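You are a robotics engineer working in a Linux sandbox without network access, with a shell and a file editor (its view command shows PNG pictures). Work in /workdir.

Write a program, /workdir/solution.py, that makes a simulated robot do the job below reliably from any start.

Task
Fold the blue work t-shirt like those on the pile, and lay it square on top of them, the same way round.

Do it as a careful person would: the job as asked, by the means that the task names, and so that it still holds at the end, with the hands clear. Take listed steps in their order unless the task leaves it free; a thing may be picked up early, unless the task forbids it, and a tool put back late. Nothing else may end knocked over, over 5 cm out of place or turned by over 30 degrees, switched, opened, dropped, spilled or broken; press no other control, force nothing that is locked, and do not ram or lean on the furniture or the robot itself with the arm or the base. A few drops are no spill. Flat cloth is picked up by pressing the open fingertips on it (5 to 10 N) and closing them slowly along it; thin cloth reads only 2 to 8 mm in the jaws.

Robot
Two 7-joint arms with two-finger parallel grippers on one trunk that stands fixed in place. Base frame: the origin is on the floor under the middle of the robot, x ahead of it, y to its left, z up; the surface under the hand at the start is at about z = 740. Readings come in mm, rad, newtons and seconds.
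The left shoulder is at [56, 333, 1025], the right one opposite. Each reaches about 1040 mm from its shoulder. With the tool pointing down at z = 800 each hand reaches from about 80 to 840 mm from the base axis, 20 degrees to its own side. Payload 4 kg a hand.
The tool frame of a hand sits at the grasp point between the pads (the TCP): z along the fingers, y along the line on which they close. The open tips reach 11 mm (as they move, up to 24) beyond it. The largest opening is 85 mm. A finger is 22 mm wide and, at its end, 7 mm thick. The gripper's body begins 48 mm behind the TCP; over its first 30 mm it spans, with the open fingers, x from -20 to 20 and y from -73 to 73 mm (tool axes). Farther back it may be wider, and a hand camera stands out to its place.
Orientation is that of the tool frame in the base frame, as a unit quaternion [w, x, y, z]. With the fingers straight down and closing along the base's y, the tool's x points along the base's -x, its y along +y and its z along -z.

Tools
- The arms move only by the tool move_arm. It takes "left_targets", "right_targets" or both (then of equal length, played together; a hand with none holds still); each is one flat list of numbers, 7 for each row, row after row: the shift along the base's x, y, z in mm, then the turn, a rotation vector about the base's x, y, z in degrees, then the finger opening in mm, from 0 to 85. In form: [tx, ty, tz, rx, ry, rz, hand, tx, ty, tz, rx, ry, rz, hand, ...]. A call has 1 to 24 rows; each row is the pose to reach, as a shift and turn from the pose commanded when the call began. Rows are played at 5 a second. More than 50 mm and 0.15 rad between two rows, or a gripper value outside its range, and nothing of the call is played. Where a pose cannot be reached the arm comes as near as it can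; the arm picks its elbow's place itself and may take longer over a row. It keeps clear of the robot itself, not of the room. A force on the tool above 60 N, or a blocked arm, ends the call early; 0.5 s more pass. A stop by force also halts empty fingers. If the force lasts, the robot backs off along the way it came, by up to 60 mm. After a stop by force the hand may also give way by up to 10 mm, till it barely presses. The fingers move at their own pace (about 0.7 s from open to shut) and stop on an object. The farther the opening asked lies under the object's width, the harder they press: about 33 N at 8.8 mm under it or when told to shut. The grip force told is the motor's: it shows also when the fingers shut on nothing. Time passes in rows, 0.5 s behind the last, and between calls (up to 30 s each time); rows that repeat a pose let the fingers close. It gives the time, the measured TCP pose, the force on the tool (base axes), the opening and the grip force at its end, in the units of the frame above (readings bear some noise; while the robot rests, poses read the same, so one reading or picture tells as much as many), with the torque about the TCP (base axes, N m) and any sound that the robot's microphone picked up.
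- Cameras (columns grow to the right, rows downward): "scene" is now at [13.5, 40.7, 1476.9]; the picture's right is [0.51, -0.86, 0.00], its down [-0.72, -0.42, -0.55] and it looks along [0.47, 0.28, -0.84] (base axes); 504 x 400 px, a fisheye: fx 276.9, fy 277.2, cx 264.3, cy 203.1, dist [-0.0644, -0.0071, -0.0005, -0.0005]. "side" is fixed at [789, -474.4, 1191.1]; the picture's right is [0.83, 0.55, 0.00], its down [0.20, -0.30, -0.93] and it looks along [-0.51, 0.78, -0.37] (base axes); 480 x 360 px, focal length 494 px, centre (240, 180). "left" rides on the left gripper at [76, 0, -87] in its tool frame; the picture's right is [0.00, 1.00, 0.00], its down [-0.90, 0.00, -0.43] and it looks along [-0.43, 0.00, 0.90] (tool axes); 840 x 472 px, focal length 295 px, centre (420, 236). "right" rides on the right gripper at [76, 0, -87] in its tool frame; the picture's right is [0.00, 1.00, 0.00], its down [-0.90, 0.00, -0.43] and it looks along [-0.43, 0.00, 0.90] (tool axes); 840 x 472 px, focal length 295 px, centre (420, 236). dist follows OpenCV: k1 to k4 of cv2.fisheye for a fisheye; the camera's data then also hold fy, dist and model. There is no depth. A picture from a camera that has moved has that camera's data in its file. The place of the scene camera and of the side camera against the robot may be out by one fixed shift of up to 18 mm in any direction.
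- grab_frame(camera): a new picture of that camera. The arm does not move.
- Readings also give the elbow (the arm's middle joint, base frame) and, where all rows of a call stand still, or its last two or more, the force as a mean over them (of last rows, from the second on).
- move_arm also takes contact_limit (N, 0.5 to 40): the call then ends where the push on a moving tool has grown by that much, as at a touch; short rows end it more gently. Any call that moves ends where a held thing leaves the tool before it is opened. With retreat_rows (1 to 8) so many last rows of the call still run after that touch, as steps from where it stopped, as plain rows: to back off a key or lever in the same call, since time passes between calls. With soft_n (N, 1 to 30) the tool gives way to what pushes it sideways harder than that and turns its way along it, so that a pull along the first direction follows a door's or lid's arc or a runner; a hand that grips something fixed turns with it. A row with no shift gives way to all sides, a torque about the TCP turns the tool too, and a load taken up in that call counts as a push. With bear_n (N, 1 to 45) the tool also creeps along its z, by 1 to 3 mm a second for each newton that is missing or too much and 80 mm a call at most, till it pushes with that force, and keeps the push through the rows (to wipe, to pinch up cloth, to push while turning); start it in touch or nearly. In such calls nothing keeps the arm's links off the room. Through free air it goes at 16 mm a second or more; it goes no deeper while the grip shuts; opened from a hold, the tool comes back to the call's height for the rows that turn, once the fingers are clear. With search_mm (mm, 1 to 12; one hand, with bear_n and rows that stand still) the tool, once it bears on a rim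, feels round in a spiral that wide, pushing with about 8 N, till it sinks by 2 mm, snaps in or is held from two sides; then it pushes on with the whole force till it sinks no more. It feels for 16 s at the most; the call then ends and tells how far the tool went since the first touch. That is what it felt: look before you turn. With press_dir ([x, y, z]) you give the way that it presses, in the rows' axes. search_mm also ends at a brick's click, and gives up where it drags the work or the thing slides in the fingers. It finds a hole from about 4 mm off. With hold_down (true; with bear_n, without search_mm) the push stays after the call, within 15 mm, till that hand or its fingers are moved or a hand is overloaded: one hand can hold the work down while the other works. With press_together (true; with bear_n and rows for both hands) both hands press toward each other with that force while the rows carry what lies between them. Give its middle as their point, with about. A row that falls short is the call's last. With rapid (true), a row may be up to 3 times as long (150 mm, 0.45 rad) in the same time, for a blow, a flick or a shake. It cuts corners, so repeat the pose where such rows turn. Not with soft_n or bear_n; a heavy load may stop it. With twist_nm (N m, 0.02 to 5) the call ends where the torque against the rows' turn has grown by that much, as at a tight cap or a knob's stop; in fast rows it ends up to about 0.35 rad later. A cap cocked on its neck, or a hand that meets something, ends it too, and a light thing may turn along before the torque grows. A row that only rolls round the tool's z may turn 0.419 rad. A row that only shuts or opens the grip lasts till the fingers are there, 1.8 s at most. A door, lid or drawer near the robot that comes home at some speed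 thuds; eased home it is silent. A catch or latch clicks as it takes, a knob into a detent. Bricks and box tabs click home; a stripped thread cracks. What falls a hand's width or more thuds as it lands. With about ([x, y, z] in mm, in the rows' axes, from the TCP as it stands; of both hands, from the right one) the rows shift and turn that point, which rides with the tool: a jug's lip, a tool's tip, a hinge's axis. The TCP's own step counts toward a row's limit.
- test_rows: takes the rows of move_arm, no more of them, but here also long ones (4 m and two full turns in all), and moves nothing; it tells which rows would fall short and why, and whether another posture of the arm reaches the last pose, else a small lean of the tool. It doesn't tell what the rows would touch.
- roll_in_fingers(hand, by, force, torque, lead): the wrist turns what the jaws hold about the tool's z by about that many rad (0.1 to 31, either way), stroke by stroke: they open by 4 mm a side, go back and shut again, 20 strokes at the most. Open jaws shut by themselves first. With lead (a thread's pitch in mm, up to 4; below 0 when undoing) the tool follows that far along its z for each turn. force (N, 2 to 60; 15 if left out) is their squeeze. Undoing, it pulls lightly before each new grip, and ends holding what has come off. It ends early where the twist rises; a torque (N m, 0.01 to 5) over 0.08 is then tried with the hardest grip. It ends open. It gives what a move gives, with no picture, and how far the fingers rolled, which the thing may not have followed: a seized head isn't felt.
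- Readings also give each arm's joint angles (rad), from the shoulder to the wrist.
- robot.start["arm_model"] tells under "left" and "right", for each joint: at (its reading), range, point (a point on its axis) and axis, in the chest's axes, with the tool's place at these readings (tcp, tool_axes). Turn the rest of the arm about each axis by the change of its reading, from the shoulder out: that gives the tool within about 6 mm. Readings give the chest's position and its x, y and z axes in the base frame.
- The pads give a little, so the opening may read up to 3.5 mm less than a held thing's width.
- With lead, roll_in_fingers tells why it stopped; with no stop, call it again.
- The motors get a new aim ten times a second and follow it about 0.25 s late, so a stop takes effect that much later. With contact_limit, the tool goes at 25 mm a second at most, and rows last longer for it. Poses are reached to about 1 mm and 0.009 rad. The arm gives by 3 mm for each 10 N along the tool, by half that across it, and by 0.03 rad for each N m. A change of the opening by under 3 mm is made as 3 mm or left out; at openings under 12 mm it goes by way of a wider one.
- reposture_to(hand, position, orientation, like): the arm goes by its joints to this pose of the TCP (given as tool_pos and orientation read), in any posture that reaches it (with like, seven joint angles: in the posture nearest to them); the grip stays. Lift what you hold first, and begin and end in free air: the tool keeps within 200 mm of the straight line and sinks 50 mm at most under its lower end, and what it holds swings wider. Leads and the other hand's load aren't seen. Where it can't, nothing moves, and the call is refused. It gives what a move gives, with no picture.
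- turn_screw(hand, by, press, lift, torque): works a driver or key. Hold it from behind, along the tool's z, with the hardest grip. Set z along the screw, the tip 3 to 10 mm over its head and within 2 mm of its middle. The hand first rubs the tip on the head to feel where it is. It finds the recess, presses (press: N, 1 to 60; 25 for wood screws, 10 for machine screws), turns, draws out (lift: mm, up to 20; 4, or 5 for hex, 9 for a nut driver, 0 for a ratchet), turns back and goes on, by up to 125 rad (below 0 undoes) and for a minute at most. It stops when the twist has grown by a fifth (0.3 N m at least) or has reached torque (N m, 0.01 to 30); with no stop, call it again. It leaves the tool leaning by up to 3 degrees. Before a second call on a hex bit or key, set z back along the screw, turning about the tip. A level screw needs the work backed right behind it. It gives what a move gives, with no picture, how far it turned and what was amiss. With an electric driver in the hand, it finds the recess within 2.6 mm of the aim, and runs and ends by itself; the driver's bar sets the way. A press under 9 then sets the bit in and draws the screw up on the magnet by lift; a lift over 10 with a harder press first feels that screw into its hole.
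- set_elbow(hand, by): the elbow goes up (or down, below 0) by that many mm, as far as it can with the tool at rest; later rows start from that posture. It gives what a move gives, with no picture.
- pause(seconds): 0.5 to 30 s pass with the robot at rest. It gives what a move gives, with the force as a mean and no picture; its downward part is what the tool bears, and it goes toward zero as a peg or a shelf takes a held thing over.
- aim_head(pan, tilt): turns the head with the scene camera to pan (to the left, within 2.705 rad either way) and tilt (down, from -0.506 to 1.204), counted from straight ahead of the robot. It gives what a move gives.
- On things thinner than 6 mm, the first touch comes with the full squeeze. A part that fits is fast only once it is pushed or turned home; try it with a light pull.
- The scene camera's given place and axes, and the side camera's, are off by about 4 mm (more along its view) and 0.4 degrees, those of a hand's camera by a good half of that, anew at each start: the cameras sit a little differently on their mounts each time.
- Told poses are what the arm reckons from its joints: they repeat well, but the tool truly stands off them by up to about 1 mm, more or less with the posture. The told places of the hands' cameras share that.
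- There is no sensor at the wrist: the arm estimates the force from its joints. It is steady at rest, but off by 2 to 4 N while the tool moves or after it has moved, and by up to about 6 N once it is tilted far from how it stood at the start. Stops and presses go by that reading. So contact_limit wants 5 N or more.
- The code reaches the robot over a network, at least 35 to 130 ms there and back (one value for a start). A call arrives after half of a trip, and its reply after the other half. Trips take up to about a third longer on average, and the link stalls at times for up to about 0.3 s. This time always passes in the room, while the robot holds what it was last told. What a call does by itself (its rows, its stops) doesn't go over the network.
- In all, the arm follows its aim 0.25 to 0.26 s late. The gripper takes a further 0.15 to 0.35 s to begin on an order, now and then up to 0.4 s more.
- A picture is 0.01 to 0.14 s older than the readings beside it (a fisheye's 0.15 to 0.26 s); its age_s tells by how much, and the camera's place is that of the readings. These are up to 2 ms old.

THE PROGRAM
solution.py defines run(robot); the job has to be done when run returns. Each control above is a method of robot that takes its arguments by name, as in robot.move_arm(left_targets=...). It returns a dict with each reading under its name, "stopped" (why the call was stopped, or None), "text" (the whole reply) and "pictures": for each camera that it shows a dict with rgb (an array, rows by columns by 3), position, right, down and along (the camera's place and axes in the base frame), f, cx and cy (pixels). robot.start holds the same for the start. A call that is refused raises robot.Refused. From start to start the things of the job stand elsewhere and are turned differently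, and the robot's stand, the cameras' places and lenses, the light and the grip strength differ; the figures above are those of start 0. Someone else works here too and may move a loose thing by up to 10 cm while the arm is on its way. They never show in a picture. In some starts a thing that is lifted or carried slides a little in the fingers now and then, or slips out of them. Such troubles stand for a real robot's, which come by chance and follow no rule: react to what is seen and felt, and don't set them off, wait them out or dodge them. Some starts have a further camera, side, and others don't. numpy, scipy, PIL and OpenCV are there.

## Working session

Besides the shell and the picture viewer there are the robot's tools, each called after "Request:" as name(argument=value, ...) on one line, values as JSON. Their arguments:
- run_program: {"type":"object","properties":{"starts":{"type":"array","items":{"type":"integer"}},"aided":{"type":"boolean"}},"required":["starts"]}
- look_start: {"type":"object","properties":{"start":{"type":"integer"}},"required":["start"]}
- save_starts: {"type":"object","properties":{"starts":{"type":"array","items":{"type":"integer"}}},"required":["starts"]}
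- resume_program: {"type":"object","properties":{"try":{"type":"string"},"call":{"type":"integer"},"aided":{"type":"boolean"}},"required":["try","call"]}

Start 0 reads:
t: 0.0
left_tool_pos: [437.3, 323.2, 1096.4]
left_orientation: [0.001, -0.001, 1.0, -0.001]
left_wrist_force: [0.0, 0.0, 0.0]
left_moment: [0.0, 0.0, 0.0]
left_grip_width: 85.3
left_finger_force: 0.1
left_joint angles: [-0.913, 0.552, -1.555, 1.501, 0.553, 1.62, 2.532]
left_elbow: [181.9, 507.0, 1386.2]
right_tool_pos: [438.1, -139.9, 1084.0]
right_orientation: [0.0, 0.0, 1.0, 0.0]
right_wrist_force: [0.0, 0.0, 0.0]
right_moment: [0.0, 0.0, 0.0]
right_grip_width: 85.3
right_finger_force: 0.0
right_joint angles: [-0.044, 0.351, -0.738, 1.403, 0.234, 1.477, 2.457]
right_elbow: [200.0, -343.0, 1422.1]
chest position: [-0.0, 0.1, 1024.7]
chest axes: [[1.0, 0.0004, 0.0], [-0.0004, 1.0, 0.0], [0.0, 0.0, 1.0]]
head pan, tilt: [0.529, 0.993]
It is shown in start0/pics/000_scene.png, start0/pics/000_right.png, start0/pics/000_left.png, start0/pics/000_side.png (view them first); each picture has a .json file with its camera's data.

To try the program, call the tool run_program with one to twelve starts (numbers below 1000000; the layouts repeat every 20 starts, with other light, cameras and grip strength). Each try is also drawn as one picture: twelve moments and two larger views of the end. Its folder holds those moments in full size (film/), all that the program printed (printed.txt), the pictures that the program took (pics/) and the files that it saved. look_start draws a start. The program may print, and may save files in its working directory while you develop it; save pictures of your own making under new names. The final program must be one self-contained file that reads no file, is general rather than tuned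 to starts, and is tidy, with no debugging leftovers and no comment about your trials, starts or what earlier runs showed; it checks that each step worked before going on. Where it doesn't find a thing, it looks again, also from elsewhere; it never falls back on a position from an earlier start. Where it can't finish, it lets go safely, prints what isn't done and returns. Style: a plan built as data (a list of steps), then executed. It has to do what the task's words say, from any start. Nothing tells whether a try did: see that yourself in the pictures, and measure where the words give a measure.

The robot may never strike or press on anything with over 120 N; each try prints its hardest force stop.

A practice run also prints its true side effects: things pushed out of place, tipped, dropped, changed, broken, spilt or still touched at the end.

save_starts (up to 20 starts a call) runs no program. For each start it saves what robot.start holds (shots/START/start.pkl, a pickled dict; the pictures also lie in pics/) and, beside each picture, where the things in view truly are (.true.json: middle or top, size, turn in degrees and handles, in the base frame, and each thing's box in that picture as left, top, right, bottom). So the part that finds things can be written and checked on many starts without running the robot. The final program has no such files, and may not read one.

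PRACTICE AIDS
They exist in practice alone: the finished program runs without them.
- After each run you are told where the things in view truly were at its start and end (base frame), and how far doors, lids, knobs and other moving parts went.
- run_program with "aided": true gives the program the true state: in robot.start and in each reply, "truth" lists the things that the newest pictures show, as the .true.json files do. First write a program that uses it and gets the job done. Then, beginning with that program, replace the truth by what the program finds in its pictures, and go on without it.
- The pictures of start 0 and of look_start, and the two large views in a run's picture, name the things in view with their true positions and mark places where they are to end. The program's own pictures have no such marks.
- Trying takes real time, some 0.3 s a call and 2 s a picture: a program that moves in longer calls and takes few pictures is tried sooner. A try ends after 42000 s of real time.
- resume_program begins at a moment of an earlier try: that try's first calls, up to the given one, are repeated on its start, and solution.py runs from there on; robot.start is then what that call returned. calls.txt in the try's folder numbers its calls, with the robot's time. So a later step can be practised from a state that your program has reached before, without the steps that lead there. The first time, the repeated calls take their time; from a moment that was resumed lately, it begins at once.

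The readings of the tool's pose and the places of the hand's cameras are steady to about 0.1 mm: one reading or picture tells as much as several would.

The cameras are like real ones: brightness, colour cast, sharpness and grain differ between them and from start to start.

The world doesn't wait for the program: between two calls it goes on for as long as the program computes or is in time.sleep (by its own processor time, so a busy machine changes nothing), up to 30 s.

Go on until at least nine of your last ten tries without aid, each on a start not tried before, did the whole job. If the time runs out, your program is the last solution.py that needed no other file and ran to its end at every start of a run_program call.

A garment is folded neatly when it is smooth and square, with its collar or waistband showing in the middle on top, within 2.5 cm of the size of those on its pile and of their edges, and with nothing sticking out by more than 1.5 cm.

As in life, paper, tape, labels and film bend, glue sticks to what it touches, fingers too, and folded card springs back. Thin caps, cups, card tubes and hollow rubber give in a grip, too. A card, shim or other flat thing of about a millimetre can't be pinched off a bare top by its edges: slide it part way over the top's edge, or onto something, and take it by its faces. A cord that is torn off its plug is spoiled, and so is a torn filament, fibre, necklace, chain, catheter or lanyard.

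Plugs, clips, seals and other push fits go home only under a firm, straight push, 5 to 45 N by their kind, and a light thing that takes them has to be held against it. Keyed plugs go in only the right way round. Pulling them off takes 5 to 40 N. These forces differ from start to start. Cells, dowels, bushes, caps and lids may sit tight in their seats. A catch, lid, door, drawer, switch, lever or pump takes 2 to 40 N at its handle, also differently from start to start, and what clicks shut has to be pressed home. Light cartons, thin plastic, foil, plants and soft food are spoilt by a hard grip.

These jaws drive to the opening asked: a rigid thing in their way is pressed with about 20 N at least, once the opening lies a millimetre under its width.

```bash
cd /workdir; ls -laR . | head -50; for f in start0/pics/*.json; do echo $f; cat $f; echo; done; nproc; free -g; python3 -V; pip list 2>/dev/null
```

```text
.:
total 16
drwxr-xr-x  4 agent agent 4096 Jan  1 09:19 .
drwxr-xr-x 22 root  root  4096 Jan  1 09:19 ..
drwxr-xr-x  2 agent agent 4096 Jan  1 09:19 pics
drwxr-xr-x  3 agent agent 4096 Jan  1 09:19 start0

./pics:
total 8
drwxr-xr-x 2 agent agent 4096 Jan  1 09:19 .
drwxr-xr-x 4 agent agent 4096 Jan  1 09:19 ..

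./start0:
total 12
drwxr-xr-x 3 agent agent 4096 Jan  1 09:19 .
drwxr-xr-x 4 agent agent 4096 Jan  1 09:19 ..
drwxr-xr-x 2 agent agent 4096 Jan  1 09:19 pics

./start0/pics:
total 1588
drwxr-xr-x 2 agent agent   4096 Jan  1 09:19 .
drwxr-xr-x 3 agent agent   4096 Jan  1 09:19 ..
-rw-r--r-- 1 agent agent    194 Jan  1  1970 000_left.json
-rw-r--r-- 1 agent agent 462068 Jan  1  1970 000_left.png
-rw-r--r-- 1 agent agent    192 Jan  1  1970 000_right.json
-rw-r--r-- 1 agent agent 525599 Jan  1  1970 000_right.png
-rw-r--r-- 1 agent agent    271 Jan  1  1970 000_scene.json
-rw-r--r-- 1 agent agent 318118 Jan  1  1970 000_scene.png
-rw-r--r-- 1 agent agent    195 Jan  1  1970 000_side.json
-rw-r--r-- 1 agent agent 288167 Jan  1  1970 000_side.png
start0/pics/000_left.json
{"position": [361.5, 323.2, 1184.3], "right": [-0.0008, 1.0, -0.001], "down": [0.9022, 0.0011, 0.4315], "along": [0.4315, -0.0006, -0.9021], "f": 294.6, "cx": 420.0, "cy": 236.0, "age_s": 0.021}
start0/pics/000_right.json
{"position": [363.4, -139.7, 1170.3], "right": [0.0007, 1.0, 0.0003], "down": [0.9032, -0.0006, 0.4293], "along": [0.4293, -0.0, -0.9032], "f": 294.6, "cx": 420.0, "cy": 236.0, "age_s": 0.044}
start0/pics/000_scene.json
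{"position": [13.5, 40.7, 1476.9], "right": [0.5051, -0.8631, 0.0], "down": [-0.7232, -0.4232, -0.5457], "along": [0.471, 0.2756, -0.838], "f": 276.9, "cx": 264.3, "cy": 203.1, "fy": 277.2, "dist": [-0.0644, -0.0071, -0.0005, -0.0005], "model": "fisheye", "age_s": 0.228}
start0/pics/000_side.json
{"position": [789.0, -474.4, 1191.1], "right": [0.8332, 0.553, 0.0], "down": [0.2022, -0.3047, -0.9307], "along": [-0.5147, 0.7755, -0.3657], "f": 494.5, "cx": 240.0, "cy": 180.0, "age_s": 0.073}
2
               total        used        free      shared  buff/cache   available
Mem:               3           0           3           0           0           3
Swap:              0           0           0
Python 3.13.15
```

View /workdir/start0/pics/000_scene.png

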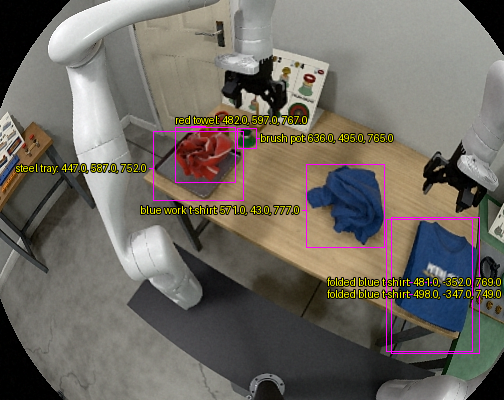

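View /workdir/start0/pics/000_left.png

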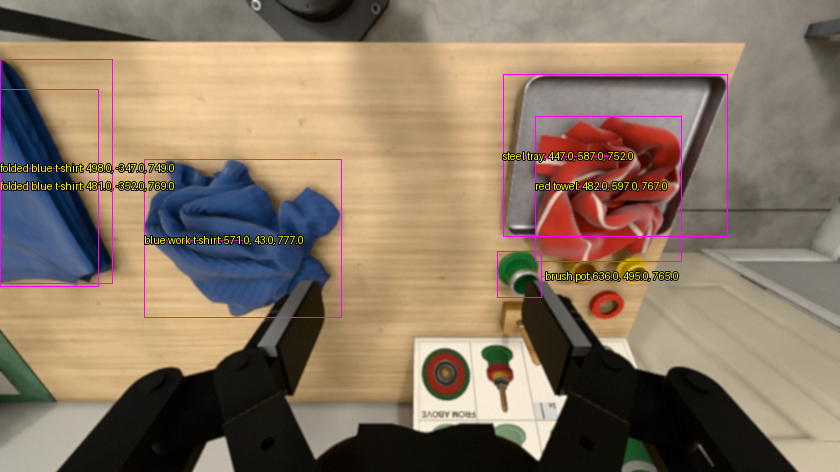

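View /workdir/start0/pics/000_right.png

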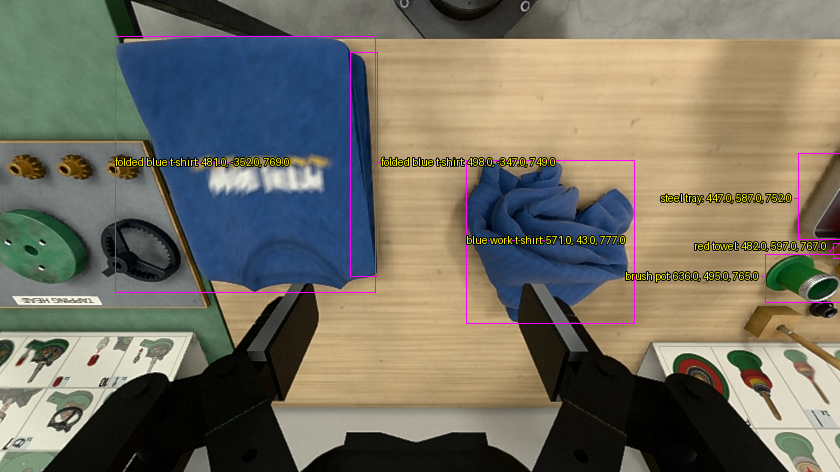

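View /workdir/start0/pics/000_side.png

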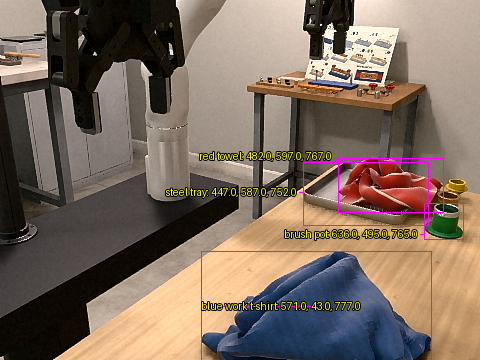

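Request:
save_starts(starts=[0,1,2,3,4,5,6,7,8,9,10,11,12,13,14,15,16,17,18,19])

```text
shots/0: start.pkl, pics/000_scene.true.json, pics/000_right.true.json, pics/000_left.true.json, pics/000_side.true.json
shots/1: start.pkl, pics/000_scene.true.json, pics/000_right.true.json, pics/000_left.true.json, pics/000_side.true.json
shots/2: start.pkl, pics/000_scene.true.json, pics/000_right.true.json, pics/000_left.true.json, pics/000_side.true.json
shots/3: start.pkl, pics/000_scene.true.json, pics/000_right.true.json, pics/000_left.true.json, pics/000_side.true.json
shots/4: start.pkl, pics/000_scene.true.json, pics/000_right.true.json, pics/000_left.true.json, pics/000_side.true.json
shots/5: start.pkl, pics/000_scene.true.json, pics/000_right.true.json, pics/000_left.true.json, pics/000_side.true.json
shots/6: start.pkl, pics/000_scene.true.json, pics/000_right.true.json, pics/000_left.true.json, pics/000_side.true.json
shots/7: start.pkl, pics/000_scene.true.json, pics/000_right.true.json, pics/000_left.true.json, pics/000_side.true.json
shots/8: start.pkl, pics/000_scene.true.json, pics/000_right.true.json, pics/000_left.true.json, pics/000_side.true.json
shots/9: start.pkl, pics/000_scene.true.json, pics/000_right.true.json, pics/000_left.true.json, pics/000_side.true.json
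shots/10: start.pkl, pics/000_scene.true.json, pics/000_right.true.json, pics/000_left.true.json, pics/000_side.true.json
shots/11: start.pkl, pics/000_scene.true.json, pics/000_right.true.json, pics/000_left.true.json, pics/000_side.true.json
shots/12: start.pkl, pics/000_scene.true.json, pics/000_right.true.json, pics/000_left.true.json, pics/000_side.true.json
shots/13: start.pkl, pics/000_scene.true.json, pics/000_right.true.json, pics/000_left.true.json, pics/000_side.true.json
shots/14: start.pkl, pics/000_scene.true.json, pics/000_right.true.json, pics/000_left.true.json, pics/000_side.true.json
shots/15: start.pkl, pics/000_scene.true.json, pics/000_right.true.json, pics/000_left.true.json, pics/000_side.true.json
shots/16: start.pkl, pics/000_scene.true.json, pics/000_right.true.json, pics/000_left.true.json, pics/000_side.true.json
shots/17: start.pkl, pics/000_scene.true.json, pics/000_right.true.json, pics/000_left.true.json, pics/000_side.true.json
shots/18: start.pkl, pics/000_scene.true.json, pics/000_right.true.json, pics/000_left.true.json, pics/000_side.true.json
shots/19: start.pkl, pics/000_scene.true.json, pics/000_right.true.json, pics/000_left.true.json, pics/000_side.true.json
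```

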